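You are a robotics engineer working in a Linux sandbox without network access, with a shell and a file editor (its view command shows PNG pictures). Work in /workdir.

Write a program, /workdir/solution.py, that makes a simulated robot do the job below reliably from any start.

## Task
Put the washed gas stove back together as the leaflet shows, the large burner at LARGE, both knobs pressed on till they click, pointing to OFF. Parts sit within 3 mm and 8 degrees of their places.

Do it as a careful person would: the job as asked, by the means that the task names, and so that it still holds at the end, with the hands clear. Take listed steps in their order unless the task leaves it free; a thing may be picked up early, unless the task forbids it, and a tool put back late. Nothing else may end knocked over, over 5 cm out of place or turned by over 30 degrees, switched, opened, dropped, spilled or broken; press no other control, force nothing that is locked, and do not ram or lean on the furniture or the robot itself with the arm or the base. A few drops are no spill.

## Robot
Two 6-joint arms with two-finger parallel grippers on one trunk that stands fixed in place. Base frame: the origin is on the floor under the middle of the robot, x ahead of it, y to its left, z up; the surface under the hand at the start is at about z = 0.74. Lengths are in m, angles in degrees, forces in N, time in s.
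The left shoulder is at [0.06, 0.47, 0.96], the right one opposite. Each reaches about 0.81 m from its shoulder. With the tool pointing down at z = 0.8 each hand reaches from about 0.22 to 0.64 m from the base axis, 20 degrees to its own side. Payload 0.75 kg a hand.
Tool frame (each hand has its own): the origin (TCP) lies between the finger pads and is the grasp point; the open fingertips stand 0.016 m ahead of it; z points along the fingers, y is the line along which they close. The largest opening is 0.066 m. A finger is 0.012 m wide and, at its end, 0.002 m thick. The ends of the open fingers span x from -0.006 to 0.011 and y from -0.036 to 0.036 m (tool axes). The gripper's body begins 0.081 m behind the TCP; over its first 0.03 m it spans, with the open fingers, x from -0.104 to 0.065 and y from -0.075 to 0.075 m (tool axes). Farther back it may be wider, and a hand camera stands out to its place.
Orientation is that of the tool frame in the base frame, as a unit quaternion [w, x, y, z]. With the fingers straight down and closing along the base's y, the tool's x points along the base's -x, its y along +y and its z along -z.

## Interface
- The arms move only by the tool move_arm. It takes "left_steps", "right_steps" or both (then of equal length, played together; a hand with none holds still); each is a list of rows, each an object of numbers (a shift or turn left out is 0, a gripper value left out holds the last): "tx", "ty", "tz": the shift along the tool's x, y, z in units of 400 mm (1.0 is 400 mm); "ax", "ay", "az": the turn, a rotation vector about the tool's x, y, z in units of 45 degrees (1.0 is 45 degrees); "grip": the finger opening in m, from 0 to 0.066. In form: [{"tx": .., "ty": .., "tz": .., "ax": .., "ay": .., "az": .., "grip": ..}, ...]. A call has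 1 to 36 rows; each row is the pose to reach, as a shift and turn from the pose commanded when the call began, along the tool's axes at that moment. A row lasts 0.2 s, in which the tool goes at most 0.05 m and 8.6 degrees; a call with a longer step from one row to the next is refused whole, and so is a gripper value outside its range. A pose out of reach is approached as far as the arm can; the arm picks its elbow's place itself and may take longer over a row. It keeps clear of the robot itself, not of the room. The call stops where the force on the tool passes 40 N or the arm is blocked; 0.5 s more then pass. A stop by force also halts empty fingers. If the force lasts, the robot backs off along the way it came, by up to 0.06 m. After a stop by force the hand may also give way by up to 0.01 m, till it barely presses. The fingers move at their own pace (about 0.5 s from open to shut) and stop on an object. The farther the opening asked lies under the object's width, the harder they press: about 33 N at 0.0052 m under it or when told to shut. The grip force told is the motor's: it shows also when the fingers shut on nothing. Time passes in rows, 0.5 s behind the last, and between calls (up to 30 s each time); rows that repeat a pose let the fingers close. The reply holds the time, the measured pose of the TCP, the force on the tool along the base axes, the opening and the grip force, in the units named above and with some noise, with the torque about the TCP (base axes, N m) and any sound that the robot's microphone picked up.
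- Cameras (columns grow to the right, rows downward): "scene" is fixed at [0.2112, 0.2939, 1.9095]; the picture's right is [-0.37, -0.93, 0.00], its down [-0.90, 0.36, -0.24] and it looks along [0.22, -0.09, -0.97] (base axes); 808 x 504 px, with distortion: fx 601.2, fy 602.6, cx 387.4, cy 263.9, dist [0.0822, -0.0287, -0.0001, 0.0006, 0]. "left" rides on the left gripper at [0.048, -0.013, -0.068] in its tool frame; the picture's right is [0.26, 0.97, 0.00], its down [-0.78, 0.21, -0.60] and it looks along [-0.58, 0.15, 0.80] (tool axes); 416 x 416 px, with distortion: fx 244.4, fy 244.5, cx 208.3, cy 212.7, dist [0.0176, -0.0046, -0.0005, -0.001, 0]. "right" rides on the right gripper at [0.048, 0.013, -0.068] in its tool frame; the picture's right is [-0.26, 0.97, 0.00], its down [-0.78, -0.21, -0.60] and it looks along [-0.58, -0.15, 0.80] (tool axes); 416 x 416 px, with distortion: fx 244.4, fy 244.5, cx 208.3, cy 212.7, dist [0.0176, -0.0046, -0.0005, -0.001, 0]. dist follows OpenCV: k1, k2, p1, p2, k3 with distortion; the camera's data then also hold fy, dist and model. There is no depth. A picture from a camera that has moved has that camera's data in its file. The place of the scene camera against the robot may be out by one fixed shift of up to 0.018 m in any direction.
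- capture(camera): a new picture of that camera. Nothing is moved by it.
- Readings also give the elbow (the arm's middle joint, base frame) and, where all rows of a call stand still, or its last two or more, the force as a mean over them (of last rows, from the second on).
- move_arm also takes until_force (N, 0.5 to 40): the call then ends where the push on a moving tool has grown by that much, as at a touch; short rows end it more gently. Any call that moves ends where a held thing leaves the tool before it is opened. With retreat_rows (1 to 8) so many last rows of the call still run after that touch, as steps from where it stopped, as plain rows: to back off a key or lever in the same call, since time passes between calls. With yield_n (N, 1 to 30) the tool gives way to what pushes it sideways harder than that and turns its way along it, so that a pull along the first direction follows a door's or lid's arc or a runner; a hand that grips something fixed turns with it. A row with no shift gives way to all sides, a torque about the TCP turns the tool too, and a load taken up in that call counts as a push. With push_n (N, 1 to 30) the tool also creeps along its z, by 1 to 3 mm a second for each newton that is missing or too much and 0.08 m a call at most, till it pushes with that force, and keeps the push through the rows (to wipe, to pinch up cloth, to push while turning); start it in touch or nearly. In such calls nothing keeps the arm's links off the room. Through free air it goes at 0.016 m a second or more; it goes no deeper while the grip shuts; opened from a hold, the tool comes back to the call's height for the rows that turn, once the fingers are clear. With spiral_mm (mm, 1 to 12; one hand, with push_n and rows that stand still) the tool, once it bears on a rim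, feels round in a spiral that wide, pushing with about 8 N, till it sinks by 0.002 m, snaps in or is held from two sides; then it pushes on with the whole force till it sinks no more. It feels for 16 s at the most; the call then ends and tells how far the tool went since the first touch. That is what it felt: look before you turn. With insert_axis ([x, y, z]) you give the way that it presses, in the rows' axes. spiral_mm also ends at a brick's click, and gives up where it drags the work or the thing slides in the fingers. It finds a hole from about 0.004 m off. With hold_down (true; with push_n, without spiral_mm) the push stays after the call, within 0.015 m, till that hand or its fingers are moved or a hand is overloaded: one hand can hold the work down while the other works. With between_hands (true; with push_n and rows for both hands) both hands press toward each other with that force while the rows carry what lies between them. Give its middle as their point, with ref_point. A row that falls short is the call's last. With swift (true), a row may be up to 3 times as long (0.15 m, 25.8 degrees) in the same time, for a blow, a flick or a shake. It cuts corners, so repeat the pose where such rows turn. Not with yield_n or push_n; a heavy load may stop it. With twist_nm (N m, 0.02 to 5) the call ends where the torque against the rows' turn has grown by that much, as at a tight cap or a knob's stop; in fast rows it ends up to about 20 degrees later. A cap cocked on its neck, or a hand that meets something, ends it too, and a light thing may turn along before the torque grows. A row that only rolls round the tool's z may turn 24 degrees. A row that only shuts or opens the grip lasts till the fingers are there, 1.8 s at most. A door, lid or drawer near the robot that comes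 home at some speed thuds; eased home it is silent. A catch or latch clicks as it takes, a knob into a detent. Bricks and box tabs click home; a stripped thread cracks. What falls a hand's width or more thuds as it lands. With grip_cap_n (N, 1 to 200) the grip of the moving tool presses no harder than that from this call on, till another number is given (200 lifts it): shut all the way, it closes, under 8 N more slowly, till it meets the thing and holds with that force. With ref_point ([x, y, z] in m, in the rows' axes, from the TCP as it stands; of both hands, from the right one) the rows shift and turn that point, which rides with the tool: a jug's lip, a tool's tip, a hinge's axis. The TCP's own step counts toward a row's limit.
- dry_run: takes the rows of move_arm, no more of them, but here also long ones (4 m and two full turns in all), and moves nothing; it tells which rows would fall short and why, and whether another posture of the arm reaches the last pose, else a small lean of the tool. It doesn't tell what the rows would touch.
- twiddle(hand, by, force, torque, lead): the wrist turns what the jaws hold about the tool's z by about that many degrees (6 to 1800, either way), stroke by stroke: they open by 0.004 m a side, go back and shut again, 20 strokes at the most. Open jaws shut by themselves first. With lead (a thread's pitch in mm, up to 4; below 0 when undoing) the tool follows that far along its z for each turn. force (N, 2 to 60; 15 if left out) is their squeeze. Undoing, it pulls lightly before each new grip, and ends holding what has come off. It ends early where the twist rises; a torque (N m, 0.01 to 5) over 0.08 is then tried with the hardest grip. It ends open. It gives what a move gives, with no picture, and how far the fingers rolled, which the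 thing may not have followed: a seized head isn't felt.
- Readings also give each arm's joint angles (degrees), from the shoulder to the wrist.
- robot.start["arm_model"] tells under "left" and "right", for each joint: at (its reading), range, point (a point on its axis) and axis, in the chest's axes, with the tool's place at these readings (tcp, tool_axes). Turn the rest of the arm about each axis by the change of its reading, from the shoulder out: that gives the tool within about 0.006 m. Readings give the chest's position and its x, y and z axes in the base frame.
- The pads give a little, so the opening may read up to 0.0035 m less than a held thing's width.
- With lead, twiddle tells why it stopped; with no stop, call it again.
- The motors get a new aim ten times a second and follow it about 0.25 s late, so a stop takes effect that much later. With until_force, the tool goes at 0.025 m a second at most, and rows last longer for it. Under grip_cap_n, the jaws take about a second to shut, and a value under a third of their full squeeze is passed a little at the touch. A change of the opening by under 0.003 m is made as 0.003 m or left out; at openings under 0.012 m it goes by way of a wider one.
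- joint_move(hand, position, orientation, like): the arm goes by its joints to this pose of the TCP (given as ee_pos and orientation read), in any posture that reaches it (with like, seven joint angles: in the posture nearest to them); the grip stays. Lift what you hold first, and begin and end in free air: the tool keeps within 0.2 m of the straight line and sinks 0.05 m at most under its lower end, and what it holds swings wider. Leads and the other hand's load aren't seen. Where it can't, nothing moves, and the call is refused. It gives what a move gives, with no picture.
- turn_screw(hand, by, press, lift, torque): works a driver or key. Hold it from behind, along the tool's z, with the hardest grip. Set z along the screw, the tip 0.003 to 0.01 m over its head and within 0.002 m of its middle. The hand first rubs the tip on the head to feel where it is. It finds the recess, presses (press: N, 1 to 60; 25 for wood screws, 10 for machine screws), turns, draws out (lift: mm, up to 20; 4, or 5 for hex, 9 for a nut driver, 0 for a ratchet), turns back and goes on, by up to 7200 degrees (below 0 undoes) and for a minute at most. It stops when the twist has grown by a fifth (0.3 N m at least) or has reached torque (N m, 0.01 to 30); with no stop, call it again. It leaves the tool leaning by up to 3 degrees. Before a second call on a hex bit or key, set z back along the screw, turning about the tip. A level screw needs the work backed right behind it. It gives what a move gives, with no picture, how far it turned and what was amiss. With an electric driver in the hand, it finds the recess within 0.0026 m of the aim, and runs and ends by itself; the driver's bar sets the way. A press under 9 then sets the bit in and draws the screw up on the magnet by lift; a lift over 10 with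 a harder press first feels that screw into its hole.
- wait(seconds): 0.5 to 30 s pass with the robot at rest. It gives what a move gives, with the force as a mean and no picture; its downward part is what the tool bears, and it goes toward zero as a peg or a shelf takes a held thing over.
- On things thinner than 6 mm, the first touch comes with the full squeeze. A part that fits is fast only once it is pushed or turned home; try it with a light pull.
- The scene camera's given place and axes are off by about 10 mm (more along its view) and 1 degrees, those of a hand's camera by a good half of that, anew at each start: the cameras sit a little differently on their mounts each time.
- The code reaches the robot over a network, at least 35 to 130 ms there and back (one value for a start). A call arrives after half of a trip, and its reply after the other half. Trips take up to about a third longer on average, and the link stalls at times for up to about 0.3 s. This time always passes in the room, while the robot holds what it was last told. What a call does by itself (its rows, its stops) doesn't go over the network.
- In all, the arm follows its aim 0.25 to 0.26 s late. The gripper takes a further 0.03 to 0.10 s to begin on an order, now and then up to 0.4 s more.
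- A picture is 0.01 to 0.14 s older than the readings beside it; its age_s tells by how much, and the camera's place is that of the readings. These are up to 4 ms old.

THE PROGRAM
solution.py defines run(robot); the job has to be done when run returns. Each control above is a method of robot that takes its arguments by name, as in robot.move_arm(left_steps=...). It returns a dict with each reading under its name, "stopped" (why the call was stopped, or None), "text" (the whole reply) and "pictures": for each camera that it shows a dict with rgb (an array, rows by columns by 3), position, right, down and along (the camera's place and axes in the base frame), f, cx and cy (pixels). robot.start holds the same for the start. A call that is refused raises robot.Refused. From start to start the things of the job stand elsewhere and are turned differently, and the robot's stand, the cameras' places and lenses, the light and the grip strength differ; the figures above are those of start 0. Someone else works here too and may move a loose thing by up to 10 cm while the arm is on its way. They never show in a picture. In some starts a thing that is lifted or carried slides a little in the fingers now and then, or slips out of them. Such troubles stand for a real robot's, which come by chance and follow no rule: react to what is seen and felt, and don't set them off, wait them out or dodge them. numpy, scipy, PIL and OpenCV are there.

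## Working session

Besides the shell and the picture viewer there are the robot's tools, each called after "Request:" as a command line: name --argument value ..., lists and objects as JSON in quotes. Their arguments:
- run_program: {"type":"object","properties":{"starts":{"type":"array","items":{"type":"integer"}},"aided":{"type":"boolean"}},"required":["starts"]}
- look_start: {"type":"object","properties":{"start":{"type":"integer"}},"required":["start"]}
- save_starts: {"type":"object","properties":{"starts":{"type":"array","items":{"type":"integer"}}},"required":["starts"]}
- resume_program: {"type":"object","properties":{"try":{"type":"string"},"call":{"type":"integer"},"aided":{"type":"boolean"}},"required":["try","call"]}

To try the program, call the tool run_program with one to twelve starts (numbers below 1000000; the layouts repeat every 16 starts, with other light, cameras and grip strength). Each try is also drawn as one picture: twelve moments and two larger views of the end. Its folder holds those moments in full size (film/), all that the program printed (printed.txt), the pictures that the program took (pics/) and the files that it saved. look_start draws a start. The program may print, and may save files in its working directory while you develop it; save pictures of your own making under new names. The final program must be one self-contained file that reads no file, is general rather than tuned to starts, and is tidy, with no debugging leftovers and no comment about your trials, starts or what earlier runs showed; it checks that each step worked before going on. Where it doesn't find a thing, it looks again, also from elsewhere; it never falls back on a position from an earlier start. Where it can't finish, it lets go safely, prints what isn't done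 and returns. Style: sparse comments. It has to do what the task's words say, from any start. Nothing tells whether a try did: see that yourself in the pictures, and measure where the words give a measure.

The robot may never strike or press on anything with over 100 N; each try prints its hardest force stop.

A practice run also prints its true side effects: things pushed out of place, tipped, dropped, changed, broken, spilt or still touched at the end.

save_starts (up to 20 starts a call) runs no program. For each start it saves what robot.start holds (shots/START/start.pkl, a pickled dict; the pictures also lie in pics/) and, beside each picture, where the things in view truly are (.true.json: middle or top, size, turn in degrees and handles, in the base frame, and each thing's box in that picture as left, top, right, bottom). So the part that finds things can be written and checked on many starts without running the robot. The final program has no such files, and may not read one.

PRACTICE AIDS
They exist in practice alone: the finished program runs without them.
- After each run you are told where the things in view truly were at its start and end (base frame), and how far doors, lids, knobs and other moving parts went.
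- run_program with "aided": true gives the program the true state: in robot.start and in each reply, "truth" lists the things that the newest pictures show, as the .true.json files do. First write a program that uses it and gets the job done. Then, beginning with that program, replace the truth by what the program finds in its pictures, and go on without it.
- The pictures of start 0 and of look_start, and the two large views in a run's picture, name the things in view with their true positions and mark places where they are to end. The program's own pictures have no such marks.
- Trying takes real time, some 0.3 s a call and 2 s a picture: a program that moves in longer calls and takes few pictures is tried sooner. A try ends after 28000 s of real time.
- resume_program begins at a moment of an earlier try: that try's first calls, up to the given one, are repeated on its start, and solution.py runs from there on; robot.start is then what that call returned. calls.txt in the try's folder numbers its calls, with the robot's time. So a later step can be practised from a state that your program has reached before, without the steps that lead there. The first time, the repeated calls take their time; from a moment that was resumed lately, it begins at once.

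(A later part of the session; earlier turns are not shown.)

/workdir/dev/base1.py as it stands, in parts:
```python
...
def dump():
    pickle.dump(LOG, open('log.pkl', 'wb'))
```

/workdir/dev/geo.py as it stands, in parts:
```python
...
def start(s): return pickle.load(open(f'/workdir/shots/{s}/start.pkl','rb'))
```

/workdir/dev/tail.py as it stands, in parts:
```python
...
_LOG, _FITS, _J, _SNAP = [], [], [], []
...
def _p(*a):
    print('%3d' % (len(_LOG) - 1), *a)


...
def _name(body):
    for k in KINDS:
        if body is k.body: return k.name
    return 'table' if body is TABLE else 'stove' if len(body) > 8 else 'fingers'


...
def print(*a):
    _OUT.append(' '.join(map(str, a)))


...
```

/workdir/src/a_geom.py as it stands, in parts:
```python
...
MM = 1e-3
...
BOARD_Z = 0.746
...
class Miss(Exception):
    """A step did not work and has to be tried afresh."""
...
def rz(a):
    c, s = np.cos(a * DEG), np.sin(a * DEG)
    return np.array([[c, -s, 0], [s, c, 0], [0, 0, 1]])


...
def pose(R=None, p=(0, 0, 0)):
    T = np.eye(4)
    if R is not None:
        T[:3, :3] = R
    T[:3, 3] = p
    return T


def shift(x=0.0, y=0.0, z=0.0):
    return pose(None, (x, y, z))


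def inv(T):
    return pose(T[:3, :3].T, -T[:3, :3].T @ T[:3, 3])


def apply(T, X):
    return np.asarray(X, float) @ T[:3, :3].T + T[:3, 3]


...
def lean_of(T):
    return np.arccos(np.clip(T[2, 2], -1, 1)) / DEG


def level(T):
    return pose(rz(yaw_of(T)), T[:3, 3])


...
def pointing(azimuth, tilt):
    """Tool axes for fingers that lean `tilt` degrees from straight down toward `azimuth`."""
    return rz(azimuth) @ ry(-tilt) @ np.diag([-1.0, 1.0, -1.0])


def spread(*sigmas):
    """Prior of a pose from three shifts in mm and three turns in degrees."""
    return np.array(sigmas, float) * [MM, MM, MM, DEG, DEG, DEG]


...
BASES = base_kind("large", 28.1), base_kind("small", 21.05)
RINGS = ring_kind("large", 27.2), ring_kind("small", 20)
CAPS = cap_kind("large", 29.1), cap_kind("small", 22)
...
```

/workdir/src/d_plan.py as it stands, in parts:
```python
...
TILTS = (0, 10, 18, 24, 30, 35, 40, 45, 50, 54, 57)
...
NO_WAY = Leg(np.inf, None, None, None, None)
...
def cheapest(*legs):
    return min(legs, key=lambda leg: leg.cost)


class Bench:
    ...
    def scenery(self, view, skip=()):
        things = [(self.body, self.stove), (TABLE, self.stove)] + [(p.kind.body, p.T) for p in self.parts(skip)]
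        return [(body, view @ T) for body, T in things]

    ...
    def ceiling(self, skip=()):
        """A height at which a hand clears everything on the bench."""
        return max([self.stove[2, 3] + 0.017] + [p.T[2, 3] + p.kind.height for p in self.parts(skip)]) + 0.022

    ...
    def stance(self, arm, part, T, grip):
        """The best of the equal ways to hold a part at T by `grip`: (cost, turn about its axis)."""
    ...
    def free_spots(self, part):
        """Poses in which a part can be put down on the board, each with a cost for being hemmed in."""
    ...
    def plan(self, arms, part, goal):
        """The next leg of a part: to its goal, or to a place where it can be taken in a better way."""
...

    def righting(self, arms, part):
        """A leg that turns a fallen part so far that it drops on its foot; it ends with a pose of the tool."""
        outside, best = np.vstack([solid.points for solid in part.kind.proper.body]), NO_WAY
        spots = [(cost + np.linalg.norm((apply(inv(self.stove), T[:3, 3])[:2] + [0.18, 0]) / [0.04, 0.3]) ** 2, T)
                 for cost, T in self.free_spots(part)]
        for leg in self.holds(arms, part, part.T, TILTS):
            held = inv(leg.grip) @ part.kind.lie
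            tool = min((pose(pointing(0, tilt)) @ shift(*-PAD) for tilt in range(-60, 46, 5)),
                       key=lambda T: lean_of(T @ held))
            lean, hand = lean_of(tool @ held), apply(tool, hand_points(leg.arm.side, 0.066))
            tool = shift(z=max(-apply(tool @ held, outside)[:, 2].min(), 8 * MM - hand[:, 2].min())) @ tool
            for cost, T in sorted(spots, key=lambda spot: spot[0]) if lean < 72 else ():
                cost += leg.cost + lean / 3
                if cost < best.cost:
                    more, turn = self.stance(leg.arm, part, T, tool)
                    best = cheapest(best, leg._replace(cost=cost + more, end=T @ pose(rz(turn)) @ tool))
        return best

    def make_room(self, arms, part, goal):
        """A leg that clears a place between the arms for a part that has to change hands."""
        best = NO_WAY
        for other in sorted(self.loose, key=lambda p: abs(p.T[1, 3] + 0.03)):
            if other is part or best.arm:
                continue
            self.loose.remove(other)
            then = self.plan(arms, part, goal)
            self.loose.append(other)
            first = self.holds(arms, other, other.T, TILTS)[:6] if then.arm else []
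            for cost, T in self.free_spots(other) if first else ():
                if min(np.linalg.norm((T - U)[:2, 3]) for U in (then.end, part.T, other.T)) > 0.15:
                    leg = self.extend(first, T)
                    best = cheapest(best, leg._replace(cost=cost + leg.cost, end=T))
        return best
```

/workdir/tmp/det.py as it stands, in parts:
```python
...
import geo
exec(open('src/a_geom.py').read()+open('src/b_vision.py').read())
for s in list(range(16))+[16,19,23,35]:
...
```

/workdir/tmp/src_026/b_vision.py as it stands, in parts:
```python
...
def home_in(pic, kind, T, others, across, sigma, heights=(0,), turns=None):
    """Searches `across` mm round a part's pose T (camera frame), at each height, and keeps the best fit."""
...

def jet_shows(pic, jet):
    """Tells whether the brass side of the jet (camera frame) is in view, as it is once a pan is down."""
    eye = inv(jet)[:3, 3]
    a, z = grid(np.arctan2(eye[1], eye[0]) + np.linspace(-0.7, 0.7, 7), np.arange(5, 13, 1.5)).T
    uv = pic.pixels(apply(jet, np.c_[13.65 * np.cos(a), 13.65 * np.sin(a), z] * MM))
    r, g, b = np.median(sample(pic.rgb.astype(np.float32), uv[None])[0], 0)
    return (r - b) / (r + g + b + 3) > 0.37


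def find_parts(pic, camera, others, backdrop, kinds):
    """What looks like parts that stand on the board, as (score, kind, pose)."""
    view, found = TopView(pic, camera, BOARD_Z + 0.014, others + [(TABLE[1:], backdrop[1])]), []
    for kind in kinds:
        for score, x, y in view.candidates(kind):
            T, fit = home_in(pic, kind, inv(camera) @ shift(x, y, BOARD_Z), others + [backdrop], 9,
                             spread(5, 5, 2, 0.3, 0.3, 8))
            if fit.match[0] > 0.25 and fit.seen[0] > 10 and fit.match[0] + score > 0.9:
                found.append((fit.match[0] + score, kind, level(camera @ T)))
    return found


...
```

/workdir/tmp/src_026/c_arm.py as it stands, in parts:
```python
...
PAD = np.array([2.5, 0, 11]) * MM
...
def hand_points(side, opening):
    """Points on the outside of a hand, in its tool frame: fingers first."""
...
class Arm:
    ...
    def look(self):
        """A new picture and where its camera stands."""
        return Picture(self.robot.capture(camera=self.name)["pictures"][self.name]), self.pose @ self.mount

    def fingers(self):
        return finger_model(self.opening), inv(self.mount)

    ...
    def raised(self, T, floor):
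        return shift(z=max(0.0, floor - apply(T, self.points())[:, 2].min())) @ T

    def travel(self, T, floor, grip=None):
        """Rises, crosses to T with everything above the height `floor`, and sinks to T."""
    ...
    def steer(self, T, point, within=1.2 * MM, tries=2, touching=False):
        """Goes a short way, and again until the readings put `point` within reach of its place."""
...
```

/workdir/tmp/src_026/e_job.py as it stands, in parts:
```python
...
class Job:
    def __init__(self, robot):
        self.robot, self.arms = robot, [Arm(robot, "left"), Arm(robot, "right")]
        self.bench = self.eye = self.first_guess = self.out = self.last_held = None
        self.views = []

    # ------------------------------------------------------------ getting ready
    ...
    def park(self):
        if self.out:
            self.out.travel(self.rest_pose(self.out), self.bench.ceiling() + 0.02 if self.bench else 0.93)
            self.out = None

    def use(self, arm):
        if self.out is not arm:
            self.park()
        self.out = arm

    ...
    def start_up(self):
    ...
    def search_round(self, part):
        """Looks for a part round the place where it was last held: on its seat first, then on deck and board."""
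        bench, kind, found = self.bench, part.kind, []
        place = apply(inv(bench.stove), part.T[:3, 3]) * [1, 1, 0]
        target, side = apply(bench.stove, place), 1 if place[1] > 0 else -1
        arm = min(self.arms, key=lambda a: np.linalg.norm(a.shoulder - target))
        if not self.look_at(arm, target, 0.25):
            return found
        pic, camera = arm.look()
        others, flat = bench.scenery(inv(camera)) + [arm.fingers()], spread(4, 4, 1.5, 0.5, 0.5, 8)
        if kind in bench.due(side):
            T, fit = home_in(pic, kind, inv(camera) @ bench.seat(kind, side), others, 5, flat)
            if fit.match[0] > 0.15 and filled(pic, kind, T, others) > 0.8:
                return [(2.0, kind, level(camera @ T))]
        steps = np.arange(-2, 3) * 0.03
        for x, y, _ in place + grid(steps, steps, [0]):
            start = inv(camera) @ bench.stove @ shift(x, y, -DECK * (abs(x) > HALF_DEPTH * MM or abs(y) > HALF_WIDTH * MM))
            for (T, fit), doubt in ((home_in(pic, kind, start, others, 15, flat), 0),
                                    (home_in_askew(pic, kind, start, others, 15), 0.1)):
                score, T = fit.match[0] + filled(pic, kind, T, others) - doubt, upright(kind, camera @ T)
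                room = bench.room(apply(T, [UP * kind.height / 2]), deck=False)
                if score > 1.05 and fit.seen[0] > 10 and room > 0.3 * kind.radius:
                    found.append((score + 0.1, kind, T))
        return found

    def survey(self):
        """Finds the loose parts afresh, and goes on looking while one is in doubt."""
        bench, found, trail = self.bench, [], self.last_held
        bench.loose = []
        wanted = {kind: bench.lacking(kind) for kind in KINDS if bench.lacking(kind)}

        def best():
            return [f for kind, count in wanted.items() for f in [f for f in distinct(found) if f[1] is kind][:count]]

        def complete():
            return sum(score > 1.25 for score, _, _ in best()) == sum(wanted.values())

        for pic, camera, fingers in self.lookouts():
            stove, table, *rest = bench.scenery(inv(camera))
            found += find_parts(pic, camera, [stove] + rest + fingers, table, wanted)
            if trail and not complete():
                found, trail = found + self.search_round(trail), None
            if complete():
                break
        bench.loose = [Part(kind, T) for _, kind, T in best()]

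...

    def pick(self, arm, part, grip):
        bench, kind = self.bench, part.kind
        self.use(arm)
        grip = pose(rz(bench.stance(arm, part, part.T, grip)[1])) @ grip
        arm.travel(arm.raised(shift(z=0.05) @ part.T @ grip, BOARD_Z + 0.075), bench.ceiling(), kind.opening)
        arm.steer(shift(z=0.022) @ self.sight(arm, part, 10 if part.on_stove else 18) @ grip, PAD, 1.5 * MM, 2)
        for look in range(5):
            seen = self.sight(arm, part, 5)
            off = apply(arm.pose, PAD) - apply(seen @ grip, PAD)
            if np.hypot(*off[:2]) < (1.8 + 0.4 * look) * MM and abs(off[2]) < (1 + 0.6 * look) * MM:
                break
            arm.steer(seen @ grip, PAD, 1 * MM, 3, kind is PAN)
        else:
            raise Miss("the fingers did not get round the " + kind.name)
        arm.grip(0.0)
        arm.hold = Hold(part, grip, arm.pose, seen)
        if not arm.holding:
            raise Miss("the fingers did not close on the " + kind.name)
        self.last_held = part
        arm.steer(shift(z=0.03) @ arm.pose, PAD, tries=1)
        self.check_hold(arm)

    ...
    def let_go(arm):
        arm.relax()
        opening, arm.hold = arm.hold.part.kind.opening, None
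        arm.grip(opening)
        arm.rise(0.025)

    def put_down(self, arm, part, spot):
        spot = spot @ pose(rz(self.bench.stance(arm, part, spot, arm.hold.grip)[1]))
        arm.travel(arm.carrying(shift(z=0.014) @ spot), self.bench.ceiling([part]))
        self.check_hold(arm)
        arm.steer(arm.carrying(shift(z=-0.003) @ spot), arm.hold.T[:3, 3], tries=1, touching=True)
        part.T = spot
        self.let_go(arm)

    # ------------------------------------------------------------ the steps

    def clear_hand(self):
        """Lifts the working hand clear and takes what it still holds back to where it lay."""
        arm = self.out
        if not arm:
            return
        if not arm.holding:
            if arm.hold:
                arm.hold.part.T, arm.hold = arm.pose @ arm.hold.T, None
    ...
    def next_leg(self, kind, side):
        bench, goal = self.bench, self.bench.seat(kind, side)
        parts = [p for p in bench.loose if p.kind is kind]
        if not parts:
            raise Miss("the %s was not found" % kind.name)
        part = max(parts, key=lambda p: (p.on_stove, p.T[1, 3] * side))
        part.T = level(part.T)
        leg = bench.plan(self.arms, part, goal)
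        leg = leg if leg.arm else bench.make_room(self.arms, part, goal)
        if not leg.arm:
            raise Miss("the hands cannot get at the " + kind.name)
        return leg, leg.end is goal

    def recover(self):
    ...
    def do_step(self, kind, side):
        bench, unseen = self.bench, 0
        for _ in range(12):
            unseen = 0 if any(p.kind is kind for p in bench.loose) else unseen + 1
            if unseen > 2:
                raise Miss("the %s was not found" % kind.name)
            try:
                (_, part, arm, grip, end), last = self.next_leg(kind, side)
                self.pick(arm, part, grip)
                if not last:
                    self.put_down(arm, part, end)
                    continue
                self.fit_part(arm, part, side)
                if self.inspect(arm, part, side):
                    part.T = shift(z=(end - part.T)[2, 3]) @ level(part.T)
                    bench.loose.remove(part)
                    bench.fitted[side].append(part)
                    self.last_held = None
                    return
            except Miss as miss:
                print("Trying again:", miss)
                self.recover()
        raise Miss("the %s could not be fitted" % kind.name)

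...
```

```bash
cd /workdir; python3 - <<'E'
p='src/d_plan.py'; s=open(p).read()
old=s[s.index('    def righting'):s.index('    def make_room')]
new='''    def righting(self, arms, part):
        """A leg that turns a fallen part so far that it drops on its foot; it ends with a pose of the tool."""
        outside, best = np.vstack([solid.points for solid in part.kind.proper.body]), NO_WAY
        spots = [(cost + np.linalg.norm((apply(inv(self.stove), T[:3, 3])[:2] + [0.18, 0]) / [0.04, 0.3]) ** 2, T)
                 for cost, T in self.free_spots(part)]
        spots.sort(key=lambda spot: spot[0])
        for leg in self.holds(arms, part, part.T, TILTS):
            held = inv(leg.grip) @ part.kind.lie
            tool = min((pose(pointing(0, tilt)) @ shift(*-PAD) for tilt in range(-60, 46, 5)),
                       key=lambda T: lean_of(T @ held))
            lean, foot = lean_of(tool @ held), apply(tool @ held, outside)[:, 2].min()
            drop = max(0.0, 8 * MM + foot - apply(tool, hand_points(leg.arm.side, 0.066))[:, 2].min())
            tool = shift(z=drop - foot) @ tool
            for cost, T in spots if lean < 72 else ():
                cost += leg.cost + (lean / 15) ** 2 + drop / 0.005
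                if cost < best.cost:
                    more, turn = self.stance(leg.arm, part, T, tool)
                    best = cheapest(best, leg._replace(cost=cost + more, end=T @ pose(rz(turn)) @ tool))
        return best

'''
s=s.replace(old,new)
open(p,'w').write(s)

p='src/e_job.py'; s=open(p).read()
s=s.replace('''        self.views = []
''','''        self.views, self.handled = [], set()
''')
s=s.replace('''    def pick(self, arm, part, grip):
        bench, kind = self.bench, part.kind
        self.use(arm)
        grip = pose(rz(bench.stance(arm, part, part.T, grip)[1])) @ grip
        arm.travel(arm.raised(shift(z=0.05) @ part.T @ grip, BOARD_Z + 0.075), bench.ceiling(), kind.opening)
''','''    def hover(self, arm, part, grip):
        """Brings the open fingers over a part; gives the best of the grips that are equal to `grip`."""
        self.use(arm)
        grip = pose(rz(self.bench.stance(arm, part, part.T, grip)[1])) @ grip
        arm.travel(arm.raised(shift(z=0.05) @ part.T @ grip, BOARD_Z + 0.075), self.bench.ceiling(), part.kind.opening)
        return grip

    def examine(self, part):
        """Looks closely, and from low down, whether a part stands upright or has fallen over."""
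        holds = self.bench.holds(self.arms, part, part.T, TILTS[5:]) or self.bench.holds(self.arms, part, part.T, TILTS)
        for _, _, arm, grip, _ in holds[:1]:
            self.hover(arm, part, grip)
            pic, camera = arm.look()
            others = self.bench.scenery(inv(camera), [part]) + [arm.fingers()]
            part.kind, T = how_it_lies(pic, part.kind.proper, inv(camera) @ part.T, others)
            part.T = shift(z=(part.T - camera @ T)[2, 3]) @ level(camera @ T)

    def pick(self, arm, part, grip):
        kind, grip = part.kind, self.hover(arm, part, grip)
''')
s=s.replace('''        self.last_held = part
''','''        self.last_held = part
        self.handled.add(kind.proper)
''')
s=s.replace('''    # ------------------------------------------------------------ the steps
''','''    def set_upright(self, arm, part, tool):
        arm.travel(shift(z=0.014) @ tool, self.bench.ceiling([part]))
        arm.steer(tool, PAD, tries=1, touching=True)
        part.T = arm.pose @ arm.hold.T
        self.let_go(arm)
        self.survey()

    # ------------------------------------------------------------ the steps
''')
s=s.replace('''        parts = [p for p in bench.loose if p.kind is kind]
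''','''        parts = [p for p in bench.loose if p.kind.proper is kind]
''')
s=s.replace('''        leg = bench.plan(self.arms, part, goal)
        leg = leg if leg.arm else bench.make_room(self.arms, part, goal)
''','''        if kind.falls and kind in self.handled:
            self.examine(part)
        if part.kind is kind:
            leg = bench.plan(self.arms, part, goal)
            leg = leg if leg.arm else bench.make_room(self.arms, part, goal)
        else:
            leg = bench.righting(self.arms, part)
''')
s=s.replace('''                if not last:
                    self.put_down(arm, part, end)
                    continue
''','''                if not last:
                    (self.set_upright if part.kind is not part.kind.proper else self.put_down)(arm, part, end)
                    continue
''')
s=s.replace('''        bench, kind, found = self.bench, part.kind, []
''','''        bench, kind, found = self.bench, part.kind.proper, []
''')
s=s.replace('''            found += find_parts(pic, camera, [stove] + rest + fingers, table, wanted)
''','''            shapes = [shape for kind in wanted for shape in [kind] + kind.falls * (kind in self.handled)]
            found += find_parts(pic, camera, [stove] + rest + fingers, table, shapes)
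''')
open(p,'w').write(s)

p='src/b_vision.py'; s=open(p).read()
s=s.replace('''found.append((fit.match[0] + score, kind, level(camera @ T)))''','''found.append((fit.match[0] + score, kind.proper, level(camera @ T)))''')
s=s.replace('''def jet_shows(''','''def how_it_lies(pic, kind, T, others):
    """The shape in which a part at about T (camera frame) lies, and its pose."""
    fits = [(shape, *home_in(pic, shape, T, others, 18, spread(4, 4, 3, 1, 1, 6), (-4, 0, 4))) for shape in [kind] + kind.falls]
    return max(fits, key=lambda f: f[2].match[0])[:2]


def jet_shows(''')
open(p,'w').write(s)
E
cat > tmp/tip2.py <<'E'
# dev only: tips parts over, examines them (with the answer given), rights them and examines again
import pickle as _pk2
_EX, _KNOWN = [], [None]
def how_it_lies(pic, kind, T, others):
    fits = [(shape, *home_in(pic, shape, T, others, 18, spread(4, 4, 3, 1, 1, 6), (-4, 0, 4))) for shape in [kind] + kind.falls]
    _p('  EXAMINE', kind.name, 'meant', _KNOWN[0], ['%.2f/%d' % (f.match[0], f.seen[0]) for _, _, f in fits])
    j = _J[0]
    _EX.append(dict(call=len(_LOG) - 1, name=kind.name, meant=_KNOWN[0], T=T, data=list(_LOG[-1][2]['pictures'].values())[0], others=[(_name(b), U) for b, U in others], opening=j.out.opening, cam=j.out.pose @ j.out.mount))
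    _pk2.dump(_EX, open('ex.pkl', 'wb'))
    side = len(fits) > 2 and fits[2][2].match[0] > max(fits[0][2].match[0], fits[1][2].match[0])
    return fits[2 if side else 1 if _KNOWN[0] else 0][:2]


def _tip(j, part, angle):
    bench = j.bench; best = None
    first = bench.holds(j.arms, part, part.T, TILTS)
    first.sort(key=lambda l: l.cost - 0.5 * (180 - lean_of(l.grip)))
    spots = sorted(bench.free_spots(part), key=lambda s: s[0] + 20 * abs(apply(inv(bench.stove), s[1][:3, 3])[0] + 0.19) + 2 * np.linalg.norm((s[1] - part.T)[:2, 3]))
    outside = np.vstack([solid.points for solid in part.kind.body])
    for leg in first[:4]:
        t1 = 180 - lean_of(leg.grip); t2 = max(t1 - angle, -60)
        G = pose(pointing(0, t2)) @ shift(*-PAD)
        G = shift(z=max(-apply(G @ inv(leg.grip), outside)[:, 2].min(), 0.008 - apply(G, hand_points(leg.arm.side, 0.066))[:, 2].min())) @ G
        for cost, T in spots[:60]:
            c, turn = bench.stance(leg.arm, part, T, G)
            if c < 4:
                best = leg, T @ pose(rz(turn)) @ G; break
        if best: break
    if not best: raise Miss('no tip')
    leg, tool = best
    print('TIP', part.kind.name, leg.arm.name, 't1 %.0f t2 %.0f' % (t1, t2), apply(tool, PAD) * 1e3)
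    j.pick(leg.arm, part, leg.grip)
    j.set_upright(leg.arm, part, tool)


def run(robot):
    job = Job(robot)
    job.start_up(); job.survey()
    rng = np.random.default_rng(int(robot.start['pictures']['scene']['rgb'].sum()))
    get = lambda kind: [p for p in job.bench.loose if p.kind.proper is kind][0]
    for kind in (*CAPS, *RINGS, *BASES):
        try:
            _KNOWN[0] = 1 if kind in CAPS or rng.random() < 0.6 else 2
            _tip(job, get(kind), lean_of(kind.falls[_KNOWN[0] - 1].lie))
            part = get(kind); job.examine(part)
            leg = job.bench.righting(job.arms, part)
            if not leg.arm: print('NO RIGHTING'); continue
            print('RIGHT from', part.T[:2, 3] * 1e3, 'to', apply(leg.end, PAD) * 1e3, 'lean %.0f' % lean_of(leg.end @ inv(leg.grip) @ part.kind.lie))
            job.pick(leg.arm, part, leg.grip)
            job.set_upright(leg.arm, part, leg.end)
            _KNOWN[0] = 0
            part = get(kind); job.examine(part); print('NOW at', part.T[:2, 3] * 1e3)
        except (Miss, IndexError) as m:
            print('MISS', m); job.recover()
    job.park()
E
dev/build.sh dev tmp/tip2.py
```

```text
1827 solution.py
```

Request:
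run_program --starts '[5602,5603,5604,5605]' --aided true

```text
start 5602: the program ran to its end; ended at 1527 s after 370 calls; force stops 0; side effects: none; picture: runs/031_start5602/film.png
truly, at the start (base frame, m): table-top gas stove middle [0.59, 0.153, 0.782], turned -90.0 degrees; drip pan middle [0.45, 0.453, 0.752], turned -90.0 degrees; large burner base middle [0.413, -0.012, 0.761], turned -90.0 degrees; large flame ring middle [0.386, 0.226, 0.752], turned -136.0 degrees; large burner cap middle [0.316, 0.456, 0.754], turned 81.0 degrees; pan support middle [0.665, 0.536, 0.776], turned -174.0 degrees; drip pan middle [0.407, -0.217, 0.752], turned -136.0 degrees; small burner base middle [0.487, 0.554, 0.761], turned -1.0 degrees; small flame ring middle [0.408, 0.133, 0.752], turned 122.0 degrees; small burner cap middle [0.335, -0.087, 0.754], turned -95.0 degrees; pan support middle [0.644, -0.246, 0.776], turned -105.0 degrees; stove knob middle [0.302, 0.191, 0.758], turned 104.0 degrees; stove knob middle [0.315, 0.051, 0.758], turned -4.0 degrees
truly, at the end (base frame, m): table-top gas stove middle [0.59, 0.153, 0.782], turned -90.0 degrees; drip pan middle [0.45, 0.453, 0.752], turned -90.0 degrees; large burner base middle [0.344, -0.01, 0.769], turned 15.0 degrees; large flame ring middle [0.369, 0.195, 0.752], turned -155.0 degrees; large burner cap middle [0.316, 0.456, 0.754], turned 81.0 degrees; pan support middle [0.665, 0.536, 0.776], turned -174.0 degrees; drip pan middle [0.407, -0.217, 0.752], turned -136.0 degrees; small burner base middle [0.396, 0.368, 0.761], turned 138.0 degrees; small flame ring middle [0.39, 0.101, 0.752], turned -65.0 degrees; small burner cap middle [0.389, 0.297, 0.754],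 turned 35.0 degrees; pan support middle [0.644, -0.246, 0.776], turned -105.0 degrees; stove knob middle [0.305, 0.185, 0.758], turned 107.0 degrees; stove knob middle [0.315, 0.051, 0.758], turned -4.0 degrees; tomato carton middle [0.39, 0.711, 0.759], turned -4.0 degrees
truly, parts that move: brown carton back wall turns from 90 (shut) to 0 (open) degrees: 178 at the start, 178 to 178 on the way, 178 at the end; brown carton back bottom flap turns from 90 (shut) to 0 (open) degrees: 0 at the start, 0 to 0 on the way, 0 at the end
RIGHT from [373.6 200.2] to [390.7 213.8 792.7] lean 66
NOW at [373.6 199.3]
TIP small flame ring left t1 57 t2 -33 [398.7 107.5 766. ]
RIGHT from [403.9 108.9] to [398.7 107.5 792.7] lean 12
NOW at [393.7 106.8]
TIP large burner base right t1 57 t2 -60 [391.6 -21.2 792.7]
RIGHT from [373.7 -21.3] to [391.3  10.7 792.7] lean 66
NOW at [345.4  -8.9]
TIP small burner base left t1 57 t2 -28 [395.6 371.7 767.4]
RIGHT from [396.4 373.2] to [395.6 371.7 766.8] lean 0
NOW at [397.  372.4]
cpu 524 s, pictures 119

start 5603: the program ran to its end; ended at 1476 s after 372 calls; force stops 0; side effects: none; picture: runs/031_start5603/film.png
truly, at the start (base frame, m): table-top gas stove middle [0.668, 0.147, 0.782], turned -89.0 degrees; drip pan middle [0.524, 0.445, 0.752], turned -89.0 degrees; large burner base middle [0.409, -0.158, 0.761], turned 97.0 degrees; large flame ring middle [0.396, 0.22, 0.752], turned -166.0 degrees; large burner cap middle [0.409, 0.387, 0.754], turned -134.0 degrees; pan support middle [0.697, 0.535, 0.776], turned -105.0 degrees; drip pan middle [0.53, -0.243, 0.752], turned -173.0 degrees; small burner base middle [0.388, 0.047, 0.761], turned -149.0 degrees; small flame ring middle [0.4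, 0.134, 0.752], turned 18.0 degrees; small burner cap middle [0.462, -0.048, 0.754], turned -99.0 degrees; pan support middle [0.734, -0.224, 0.776], turned -39.0 degrees; stove knob middle [0.389, 0.301, 0.758], turned -96.0 degrees; stove knob middle [0.478, 0.082, 0.758], turned -102.0 degrees; blue work board middle [0.693, 0.147, 0.743], turned -89.0 degrees
truly, at the end (base frame, m): table-top gas stove middle [0.668, 0.147, 0.782], turned -89.0 degrees; drip pan middle [0.524, 0.445, 0.752], turned -89.0 degrees; large burner base middle [0.493, -0.136, 0.769], turned 116.0 degrees; large flame ring middle [0.494, 0.226, 0.752], turned -4.0 degrees; large burner cap middle [0.459, 0.281, 0.754], turned 82.0 degrees; pan support middle [0.697, 0.535, 0.776], turned -105.0 degrees; drip pan middle [0.53, -0.243, 0.752], turned -173.0 degrees; small burner base middle [0.502, 0.186, 0.763], turned 38.0 degrees; small flame ring middle [0.462, 0.013, 0.752], turned 137.0 degrees; small burner cap middle [0.459, -0.08, 0.754], turned -125.0 degrees; pan support middle [0.734, -0.224, 0.776], turned -39.0 degrees; stove knob middle [0.389, 0.301, 0.758], turned -96.0 degrees; stove knob middle [0.478, 0.082, 0.758], turned -102.0 degrees; tomato carton middle [0.44, 0.711, 0.759], turned -4.0 degrees
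truly, parts that move: brown carton right bottom flap turns from 90 (shut) to 0 (open) degrees: -0 at the start, -0 to -0 on the way, -0 at the end; brown carton back bottom flap turns from 90 (shut) to 0 (open) degrees: 0 at the start, 0 to 0 on the way, 0 at the end
TIP large flame ring left t1 54 t2 -36 [461.5 200.4 773.2]
MISS list index out of range
TIP small flame ring left t1 54 t2 -60 [469.2 174.2 792.7]
RIGHT from [458.1 167.2] to [472.1  14.2 792.7] lean 66
NOW at [461.   11.3]
TIP large burner base right t1 57 t2 -60 [ 435.4 -162.7  792.7]
RIGHT from [ 420.  -152.3] to [ 498.6 -129.6  792.7] lean 66
NOW at [ 497.2 -138.7]
TIP small burner base left t1 57 t2 -60 [468.3 163.7 792.7]
RIGHT from [454.8 155.6] to [468.3 163.7 792.7] lean 66
NOW at [499.8 185.7]
cpu 529 s, pictures 120

start 5604: the program ran to its end; ended at 1453 s after 378 calls; force stops 0; side effects: none; picture: runs/031_start5604/film.png
truly, at the start (base frame, m): table-top gas stove middle [0.601, 0.018, 0.782], turned -89.0 degrees; drip pan middle [0.395, 0.371, 0.752], turned 29.0 degrees; large burner base middle [0.322, -0.026, 0.761], turned 112.0 degrees; large flame ring middle [0.327, 0.06, 0.752], turned -16.0 degrees; large burner cap middle [0.32, 0.212, 0.754], turned 12.0 degrees; pan support middle [0.655, 0.371, 0.776], turned 48.0 degrees; drip pan middle [0.382, -0.321, 0.752], turned -114.0 degrees; small burner base middle [0.425, 0.017, 0.761], turned -89.0 degrees; small flame ring middle [0.436, -0.084, 0.752], turned -59.0 degrees; small burner cap middle [0.621, -0.25, 0.754], turned 95.0 degrees; pan support middle [0.687, -0.371, 0.776], turned -98.0 degrees; stove knob middle [0.421, 0.154, 0.758], turned 32.0 degrees; stove knob middle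 [0.357, -0.1, 0.758], turned -69.0 degrees
truly, at the end (base frame, m): table-top gas stove middle [0.601, 0.018, 0.782], turned -89.0 degrees; drip pan middle [0.395, 0.371, 0.752], turned 29.0 degrees; large burner base middle [0.459, 0.283, 0.761], turned 145.0 degrees; large flame ring middle [0.397, 0.073, 0.752], turned 106.0 degrees; large burner cap middle [0.386, 0.212, 0.754], turned 65.0 degrees; pan support middle [0.655, 0.371, 0.776], turned 48.0 degrees; drip pan middle [0.382, -0.321, 0.752], turned -114.0 degrees; small burner base middle [0.413, -0.002, 0.766], turned 101.0 degrees; small flame ring middle [0.396, -0.074, 0.752], turned 38.0 degrees; small burner cap middle [0.393, -0.16, 0.754], turned -134.0 degrees; pan support middle [0.687, -0.371, 0.776], turned -98.0 degrees; stove knob middle [0.421, 0.154, 0.758], turned 32.0 degrees; stove knob middle [0.357, -0.1, 0.758], turned -69.0 degrees; brown carton right bottom flap middle [0.375, 0.852, 0.745], turned to -0.0 degrees (shut 90.0, open 0.0); brown carton back bottom flap middle [0.371, 0.888, 0.752], turned to 0.0 degrees (shut 90.0, open 0.0); tomato carton middle [0.39, 0.561, 0.759], turned -4.0 degrees
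truly, parts that move: brown carton right bottom flap turns from 90 (shut) to 0 (open) degrees: -0 at the start, -0 to -0 on the way, -0 at the end; brown carton back bottom flap turns from 90 (shut) to 0 (open) degrees: 0 at the start, 0 to 0 on the way, 0 at the end; brown carton right wall turns from 90 (shut) to 0 (open) degrees: 2 at the start, 2 to 2 on the way, 2 at the end
TIP large flame ring left t1 54 t2 -36 [364.2  72.8 773.2]
RIGHT from [370.3  79.1] to [397.   73.4 760.9] lean 0
NOW at [397.5  73. ]
TIP small flame ring right t1 57 t2 -60 [407.  -72.8 792.7]
NO RIGHTING
TIP large burner base left t1 57 t2 -7 [365.7  -2.7 773.3]
RIGHT from [367.6 -10.2] to [455.9 286.2 766.8] lean 0
NOW at [457.2 285.7]
TIP small burner base left t1 57 t2 -28 [404.6  -2.3 767.4]
RIGHT from [496.1  70.3] to [404.6  -2.3 792.7] lean 25
MISS the fingers did not close on the small burner base
cpu 426 s, pictures 114

start 5605: the program ran to its end; ended at 1085 s after 343 calls; force stops 0; side effects: none; picture: runs/031_start5605/film.png
truly, at the start (base frame, m): table-top gas stove middle [0.559, 0.126, 0.782], turned -91.0 degrees; drip pan middle [0.424, 0.429, 0.752], turned -91.0 degrees; large burner base middle [0.503, -0.185, 0.761], turned -119.0 degrees; large flame ring middle [0.388, 0.225, 0.752], turned -110.0 degrees; large burner cap middle [0.323, 0.336, 0.754], turned -91.0 degrees; pan support middle [0.618, 0.517, 0.776], turned -34.0 degrees; drip pan middle [0.336, -0.223, 0.752], turned 161.0 degrees; small burner base middle [0.304, 0.415, 0.761], turned 8.0 degrees; small flame ring middle [0.306, 0.111, 0.752], turned 115.0 degrees; small burner cap middle [0.379, 0.07, 0.754], turned -160.0 degrees; pan support middle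 [0.646, -0.235, 0.776], turned 59.0 degrees; stove knob middle [0.298, 0.224, 0.758], turned -5.0 degrees; stove knob middle [0.308, -0.013, 0.758], turned 63.0 degrees; blue work board middle [0.583, 0.126, 0.743], turned -91.0 degrees
truly, at the end (base frame, m): table-top gas stove middle [0.559, 0.126, 0.782], turned -91.0 degrees; drip pan middle [0.424, 0.429, 0.752], turned -91.0 degrees; large burner base middle [0.386, 0.015, 0.761], turned -169.0 degrees; large flame ring middle [0.343, 0.17, 0.752], turned -175.0 degrees; large burner cap middle [0.352, 0.297, 0.754], turned -97.0 degrees; pan support middle [0.618, 0.517, 0.776], turned -34.0 degrees; drip pan middle [0.336, -0.223, 0.752], turned 161.0 degrees; small burner base middle [0.336, 0.394, 0.761], turned 98.0 degrees; small flame ring middle [0.36, -0.084, 0.752], turned 104.0 degrees; small burner cap middle [0.401, 0.079, 0.754], turned 142.0 degrees; pan support middle [0.646, -0.235, 0.776], turned 59.0 degrees; stove knob middle [0.298, 0.224, 0.758], turned -5.0 degrees; stove knob middle [0.308, -0.013, 0.758], turned 63.0 degrees; tomato carton middle [0.34, 0.661, 0.759], turned -4.0 degrees; brown carton right bottom flap middle [0.325, 0.952, 0.745], turned to -0.0 degrees (shut 90.0, open 0.0); brown carton back bottom flap middle [0.321, 0.988, 0.752], turned to 0.0 degrees (shut 90.0, open 0.0)
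truly, parts that move: brown carton right bottom flap turns from 90 (shut) to 0 (open) degrees: -0 at the start, -0 to -0 on the way, -0 at the end; brown carton back bottom flap turns from 90 (shut) to 0 (open) degrees: 0 at the start, 0 to 0 on the way, 0 at the end; brown carton right top flap turns from 90 (shut) to 0 (open) degrees: -0 at the start, -0 to -0 on the way, -0 at the end; brown carton right wall turns from 90 (shut) to 0 (open) degrees: 2 at the start, 2 to 2 on the way, 2 at the end
MISS the fingers did not get round the large flame ring
TIP small flame ring left t1 54 t2 -36 [361.3 -82.  766. ]
RIGHT from [359.3 -96.7] to [361.3 -82.  760.9] lean 0
NOW at [363.6 -87.3]
TIP large burner base right t1 57 t2 -7 [385.9 -19.  773.3]
RIGHT from [386.5 -18.2] to [386.2  12.9 766.8] lean 0
NOW at [387.3  12.9]
TIP small burner base left t1 57 t2 -60 [326.8 381.7 792.7]
RIGHT from [334.6 393.3] to [363.9 225.4 792.7] lean 66
336   MISS sight the small burner base is not where it was m 0.37/50
MISS the small burner base is not where it was
cpu 258 s, pictures 101
```

```bash
cd /workdir; for s in 5602 5603 5604 5605; do echo == $s; grep -h "EXAMINE\|^TIP\|^RIGHT\|^MISS\|MISS\|^NO\|SEARCH\|!!" runs/031_start$s/trace.txt | cut -c1-130; done
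```

```text
== 5602
TIP large burner cap left t1 57 t2 -60 [387.8 343.6 792.7]
MISS the fingers did not get round the large burner cap
TIP small burner cap right t1 57 t2 -60 [398.3 -98.5 792.7]
 89   EXAMINE small burner cap meant 1 ['0.61/72', '0.61/71']
RIGHT from [384.5 -90.5] to [395.1 319.5 792.7] lean 66
112   EXAMINE small burner cap meant 0 ['0.61/105', '0.61/106']
NOW at [392.  302.4]
TIP large flame ring left t1 54 t2 -60 [390.7 213.8 792.7]
133   EXAMINE large flame ring meant 1 ['0.78/157', '0.75/159', '0.29/108']
RIGHT from [373.6 200.2] to [390.7 213.8 792.7] lean 66
156   EXAMINE large flame ring meant 0 ['0.77/148', '0.80/148', '0.28/100']
NOW at [373.6 199.3]
TIP small flame ring left t1 57 t2 -33 [398.7 107.5 766. ]
177 SEARCH small flame ring [408.8 112.2 767.4] []
197   EXAMINE small flame ring meant 2 ['0.17/134', '0.17/135', '0.67/113']
RIGHT from [403.9 108.9] to [398.7 107.5 792.7] lean 12
220   EXAMINE small flame ring meant 0 ['0.70/120', '0.70/121', '0.34/89']
NOW at [393.7 106.8]
TIP large burner base right t1 57 t2 -60 [391.6 -21.2 792.7]
241   EXAMINE large burner base meant 1 ['0.28/188', '0.59/138', '0.23/125']
RIGHT from [373.7 -21.3] to [391.3  10.7 792.7] lean 66
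266 SEARCH large burner base [400.   11.  795.4] [(1.25, [347.0, -10.0, 746.0])]
280   EXAMINE large burner base meant 0 ['0.14/185', '0.28/141', '0.54/166']
NOW at [345.4  -8.9]
TIP small burner base left t1 57 t2 -28 [395.6 371.7 767.4]
302 SEARCH small burner base [388.  350.7 765.6] [(1.3, [402.0, 367.0, 746.0])]
324   EXAMINE small burner base meant 2 ['0.37/171', '0.48/122', '0.50/127']
RIGHT from [396.4 373.2] to [395.6 371.7 766.8] lean 0
346 SEARCH small burner base [408.4 390.3 764.7] [(1.99, [398.0, 372.0, 746.0]), (1.16, [448.0, 318.0, 746.0])]
368   EXAMINE small burner base meant 0 ['0.65/177', '0.50/117', '0.39/176']
NOW at [397.  372.4]
== 5603
TIP large burner cap left t1 57 t2 -60 [457.2 330.2 792.7]
 60   EXAMINE large burner cap meant 1 ['0.87/84', '0.88/85']
RIGHT from [452.  309.5] to [457.2 330.2 792.7] lean 66
MISS the fingers did not close on the large burner cap
TIP small burner cap right t1 57 t2 -60 [471.  -35.8 792.7]
103   EXAMINE small burner cap meant 1 ['0.69/74', '0.71/74']
RIGHT from [454.4 -36.5] to [466.9 192.1 792.7] lean 66
MISS the fingers did not close on the small burner cap
TIP large flame ring left t1 54 t2 -36 [461.5 200.4 773.2]
144 SEARCH large flame ring [470.3 207.8 774.1] []
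MISS list index out of range
170 SEARCH large flame ring [470.3 207.8 774.1] []
TIP small flame ring left t1 54 t2 -60 [469.2 174.2 792.7]
214   EXAMINE small flame ring meant 1 ['0.66/115', '0.67/115', '0.54/60']
RIGHT from [458.1 167.2] to [472.1  14.2 792.7] lean 66
236   EXAMINE small flame ring meant 0 ['0.68/129', '0.67/129', '0.21/99']
NOW at [461.   11.3]
TIP large burner base right t1 57 t2 -60 [ 435.4 -162.7  792.7]
260   EXAMINE large burner base meant 1 ['0.19/173', '0.89/96', '0.38/132']
RIGHT from [ 420.  -152.3] to [ 498.6 -129.6  792.7] lean 66
282 SEARCH large burner base [ 507.7 -132.8  797.7] [(1.29, [508.0, -144.0, 746.0])]
284   EXAMINE large burner base meant 0 ['0.13/186', '0.32/133', '0.54/193']
NOW at [ 497.2 -138.7]
TIP small burner base left t1 57 t2 -60 [468.3 163.7 792.7]
307 SEARCH small burner base [484.  174.1 802.6] [(1.53, [460.0, 155.0, 743.0]), (1.31, [556.0, 198.0, 801.0]), (1.26, [560.0, 95.
330   EXAMINE small burner base meant 1 ['0.45/146', '0.78/79', '0.49/84']
RIGHT from [454.8 155.6] to [468.3 163.7 792.7] lean 66
351 SEARCH small burner base [475.6 168.4 794.6] [(1.24, [494.0, 187.0, 746.0]), (1.16, [431.0, 85.0, 746.0])]
NOW at [499.8 185.7]
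== 5604
TIP large burner cap left t1 57 t2 -60 [392.1 234.1 792.7]
 63 SEARCH large burner cap [397.7 245.3 801.4] [(1.94, [383.0, 217.0, 743.0])]
 67   EXAMINE large burner cap meant 1 ['0.92/74', '0.92/76']
RIGHT from [382.9 217.5] to [392.1 234.1 792.7] lean 66
 92 SEARCH large burner cap [396.7 239.7 797.2] [(1.87, [384.0, 213.0, 745.0])]
 96   EXAMINE large burner cap meant 0 ['0.95/84', '0.94/85']
NOW at [385.1 212.8]
TIP small burner cap right t1 50 t2 -60 [ 407.4 -200.8  792.7]
120 SEARCH small burner cap [ 399.4 -191.5  796.7] [(1.79, [414.0, -211.0, 743.0])]
127   EXAMINE small burner cap meant 1 ['0.82/81', '0.82/83']
RIGHT from [ 412.7 -210.4] to [ 406.7 -162.8  792.7] lean 66
149 SEARCH small burner cap [ 415. -168.  798.] [(1.66, [395.0, -158.0, 745.0]), (1.15, [362.0, -102.0, 752.0])]
156   EXAMINE small burner cap meant 0 ['0.67/90', '0.66/89']
NOW at [ 394.3 -156.3]
TIP large flame ring left t1 54 t2 -36 [364.2  72.8 773.2]
182 SEARCH large flame ring [373.8  78.4 770.7] []
202   EXAMINE large flame ring meant 2 ['0.11/166', '0.11/165', '0.62/181']
RIGHT from [370.3  79.1] to [397.   73.4 760.9] lean 0
227 SEARCH large flame ring [423.6  74.5 759.5] [(1.81, [397.0, 72.0, 746.0])]
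231   EXAMINE large flame ring meant 0 ['0.88/130', '0.88/130', '0.42/73']
NOW at [397.5  73. ]
TIP small flame ring right t1 57 t2 -60 [407.  -72.8 792.7]
259 SEARCH small flame ring [417.5 -77.2 795.5] [(1.56, [398.0, -71.0, 746.0])]
261   EXAMINE small flame ring meant 1 ['0.76/132', '0.76/132', '0.36/83']
NO RIGHTING
TIP large burner base left t1 57 t2 -7 [365.7  -2.7 773.3]
286 SEARCH large burner base [353.1 -19.2 763.2] [(1.31, [370.0, -5.0, 746.0]), (1.16, [423.0, 23.0, 745.0]), (1.15, [277.0, 26.0,
291   EXAMINE large burner base meant 2 ['0.10/160', '0.22/80', '0.55/91']
RIGHT from [367.6 -10.2] to [455.9 286.2 766.8] lean 0
315 SEARCH large burner base [457.7 262.7 757.1] [(2.03, [457.0, 284.0, 746.0]), (1.41, [492.0, 198.0, 801.0]), (1.23, [523.0, 335
319   EXAMINE large burner base meant 0 ['0.94/156', '0.25/89', '0.24/181']
NOW at [457.2 285.7]
TIP small burner base left t1 57 t2 -28 [404.6  -2.3 767.4]
345 SEARCH small burner base [426.3   1.  765.2] [(1.77, [495.0, 52.0, 801.0]), (1.39, [496.0, -64.0, 802.0]), (1.27, [496.0, 18.0
351   EXAMINE small burner base meant 2 ['0.16/81', '0.00/0', '0.30/5']
RIGHT from [496.1  70.3] to [404.6  -2.3 792.7] lean 25
MISS the fingers did not close on the small burner base
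374 SEARCH small burner base [426.3   1.  765.2] [(1.88, [496.0, 27.0, 801.0]), (1.36, [495.0, -64.0, 802.0]), (1.27, [415.0, -1.0
== 5605
TIP large burner cap left t1 57 t2 -60 [356.9 314.3 792.7]
 63   EXAMINE large burner cap meant 1 ['0.68/112', '0.68/111']
RIGHT from [354.1 295.1] to [356.9 314.3 792.7] lean 66
 84   EXAMINE large burner cap meant 0 ['0.76/115', '0.76/117']
NOW at [353.  296.5]
TIP small burner cap left t1 57 t2 -60 [361.   62.  792.7]
MISS the fingers did not close on the small burner cap
TIP large flame ring left t1 54 t2 -60 [357.3 184.5 792.7]
137   EXAMINE large flame ring meant 1 ['0.71/152', '0.72/152', '0.24/178']
RIGHT from [343.2 170.5] to [357.3 184.5 792.7] lean 66
MISS the fingers did not get round the large flame ring
TIP small flame ring left t1 54 t2 -36 [361.3 -82.  766. ]
190 SEARCH small flame ring [370.7 -90.4 766.6] []
215   EXAMINE small flame ring meant 2 ['0.26/128', '0.26/129', '0.69/136']
RIGHT from [359.3 -96.7] to [361.3 -82.  760.9] lean 0
239   EXAMINE small flame ring meant 0 ['0.83/143', '0.81/144', '0.51/140']
NOW at [363.6 -87.3]
TIP large burner base right t1 57 t2 -7 [385.9 -19.  773.3]
272   EXAMINE large burner base meant 2 ['0.23/186', '0.28/140', '0.74/180']
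RIGHT from [386.5 -18.2] to [386.2  12.9 766.8] lean 0
301   EXAMINE large burner base meant 0 ['0.84/167', '0.27/96', '0.26/135']
NOW at [387.3  12.9]
TIP small burner base left t1 57 t2 -60 [326.8 381.7 792.7]
326   EXAMINE small burner base meant 1 ['0.34/166', '0.54/127', '0.41/128']
RIGHT from [334.6 393.3] to [363.9 225.4 792.7] lean 66
336   MISS sight the small burner base is not where it was m 0.37/50
MISS the small burner base is not where it was
```

```bash
cd /workdir; for s in 5602 5603 5605; do grep -h -B7 "^MISS the fingers" runs/031_start$s/trace.txt | grep "sight\|PICK\|MISS\|!!" | cut -c1-130; done; grep -h -B5 "336   MISS" runs/031_start5605/trace.txt | cut -c1-130
```

```text
 37 PICK large burner cap left tilt 57 t=112
 40   sight [0.  0.  0.7] z 0.5 pad [ 2.5 -2.7 81.4] m 0.92/85
 43   sight [0.  0.  1.7] z 1.5 pad [ 0.2  0.1 36.5] m 0.51/122
 47   sight [0. 0. 2.] z 1.9 pad [-2.9  3.  13.1] m 0.37/118
 51   sight [0.  0.  1.8] z 1.6 pad [ 3.1 -0.7 14.4] m 0.29/111
 54   sight [ 0.   0.  -2.2] z -2.3 pad [-1.3  5.5 17.5] m 0.31/117
 56   sight [ 0.   0.  -0.1] z -0.2 pad [-3.   4.9 12. ] m 0.42/114
MISS the fingers did not get round the large burner cap
 60 PICK large burner cap left tilt 54 t=181
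 63   sight [ 0.  0. -1.] z -1.2 pad [-1.2 -3.6 82.9] m 0.94/45
 65   sight [ 0.   0.  -1.2] z -1.4 pad [-0.5  0.2 32.8] m 0.63/140
 67   sight [ 0.  0. -0.] z -0.2 pad [-2.  -7.2  8.9] m 0.65/119
 69   sight [0.  0.  0.1] z -0.1 pad [ 0.1 -1.  10.4] m 0.63/125
MISS the fingers did not close on the large burner cap
103 PICK small burner cap left tilt 54 t=302
106   sight [ 0.   0.  -0.5] z -0.6 pad [ 1.  -2.  82.3] m 0.91/30
108   sight [ 0.   0.  -0.2] z -0.2 pad [ 0.5 -0.7 33.6] m 0.48/107
110   sight [0.  0.  0.4] z 0.4 pad [-0.6 -1.3  8.3] m 0.63/93
113   sight [0.  0.  1.3] z 1.2 pad [-1.4 -7.7  8.9] m 0.60/103
116   sight [0.  0.  1.6] z 1.5 pad [ 0.7 -0.1 10.9] m 0.67/98
MISS the fingers did not close on the small burner cap
 84 PICK small burner cap left tilt 57 t=244
 86   sight [0.  0.  2.2] z 2.0 pad [-2.3  2.6 81.4] m 0.89/63
 88   sight [0.  0.  2.5] z 2.4 pad [ 0.4 -1.3 34.5] m 0.39/98
 91   sight [0. 0. 2.] z 1.8 pad [ 2.8  3.3 14.1] m 0.42/90
 95   sight [0.  0.  3.9] z 3.8 pad [ 7.5  2.5 11.8] m 0.51/101
 98   sight [0. 0. 4.] z 3.9 pad [ 0.2  0.1 13.3] m 0.49/97
MISS the fingers did not close on the small burner cap
137 PICK large flame ring left tilt 54 t=366
139   sight [0.  0.  1.1] z 1.0 pad [ 0.2 -0.3 80.5] m 0.84/115
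141   sight [0. 0. 1.] z 0.9 pad [ 0.4 -1.3 33.5] m 0.70/128
145   sight [0.  0.  2.7] z 2.6 pad [ 1.8  5.  10.2] m 0.48/70
147   sight [0.  0.  1.5] z 1.4 pad [-1.8 -6.  12.8] m 0.69/66
149   sight [0.  0.  2.6] z 2.5 pad [ 1.2  5.2 10. ] m 0.47/70
153   sight [ 0.   0.  -1.8] z -1.9 pad [-3.7  6.3 13.3] m 0.70/150
MISS the fingers did not get round the large flame ring
326   EXAMINE small burner base meant 1 ['0.34/166', '0.54/127', '0.41/128']
RIGHT from [334.6 393.3] to [363.9 225.4 792.7] lean 66
326 PICK small burner base left tilt 54 t=1025
330   sight [0.  0.  0.6] z 0.7 pad [-3.3 -0.2 80.9] m 0.68/94
333   sight [ 0.   0.  -0.5] z -0.3 pad [-0.8  0.8 33.6] m 0.33/75
336   MISS sight the small burner base is not where it was m 0.37/50
```

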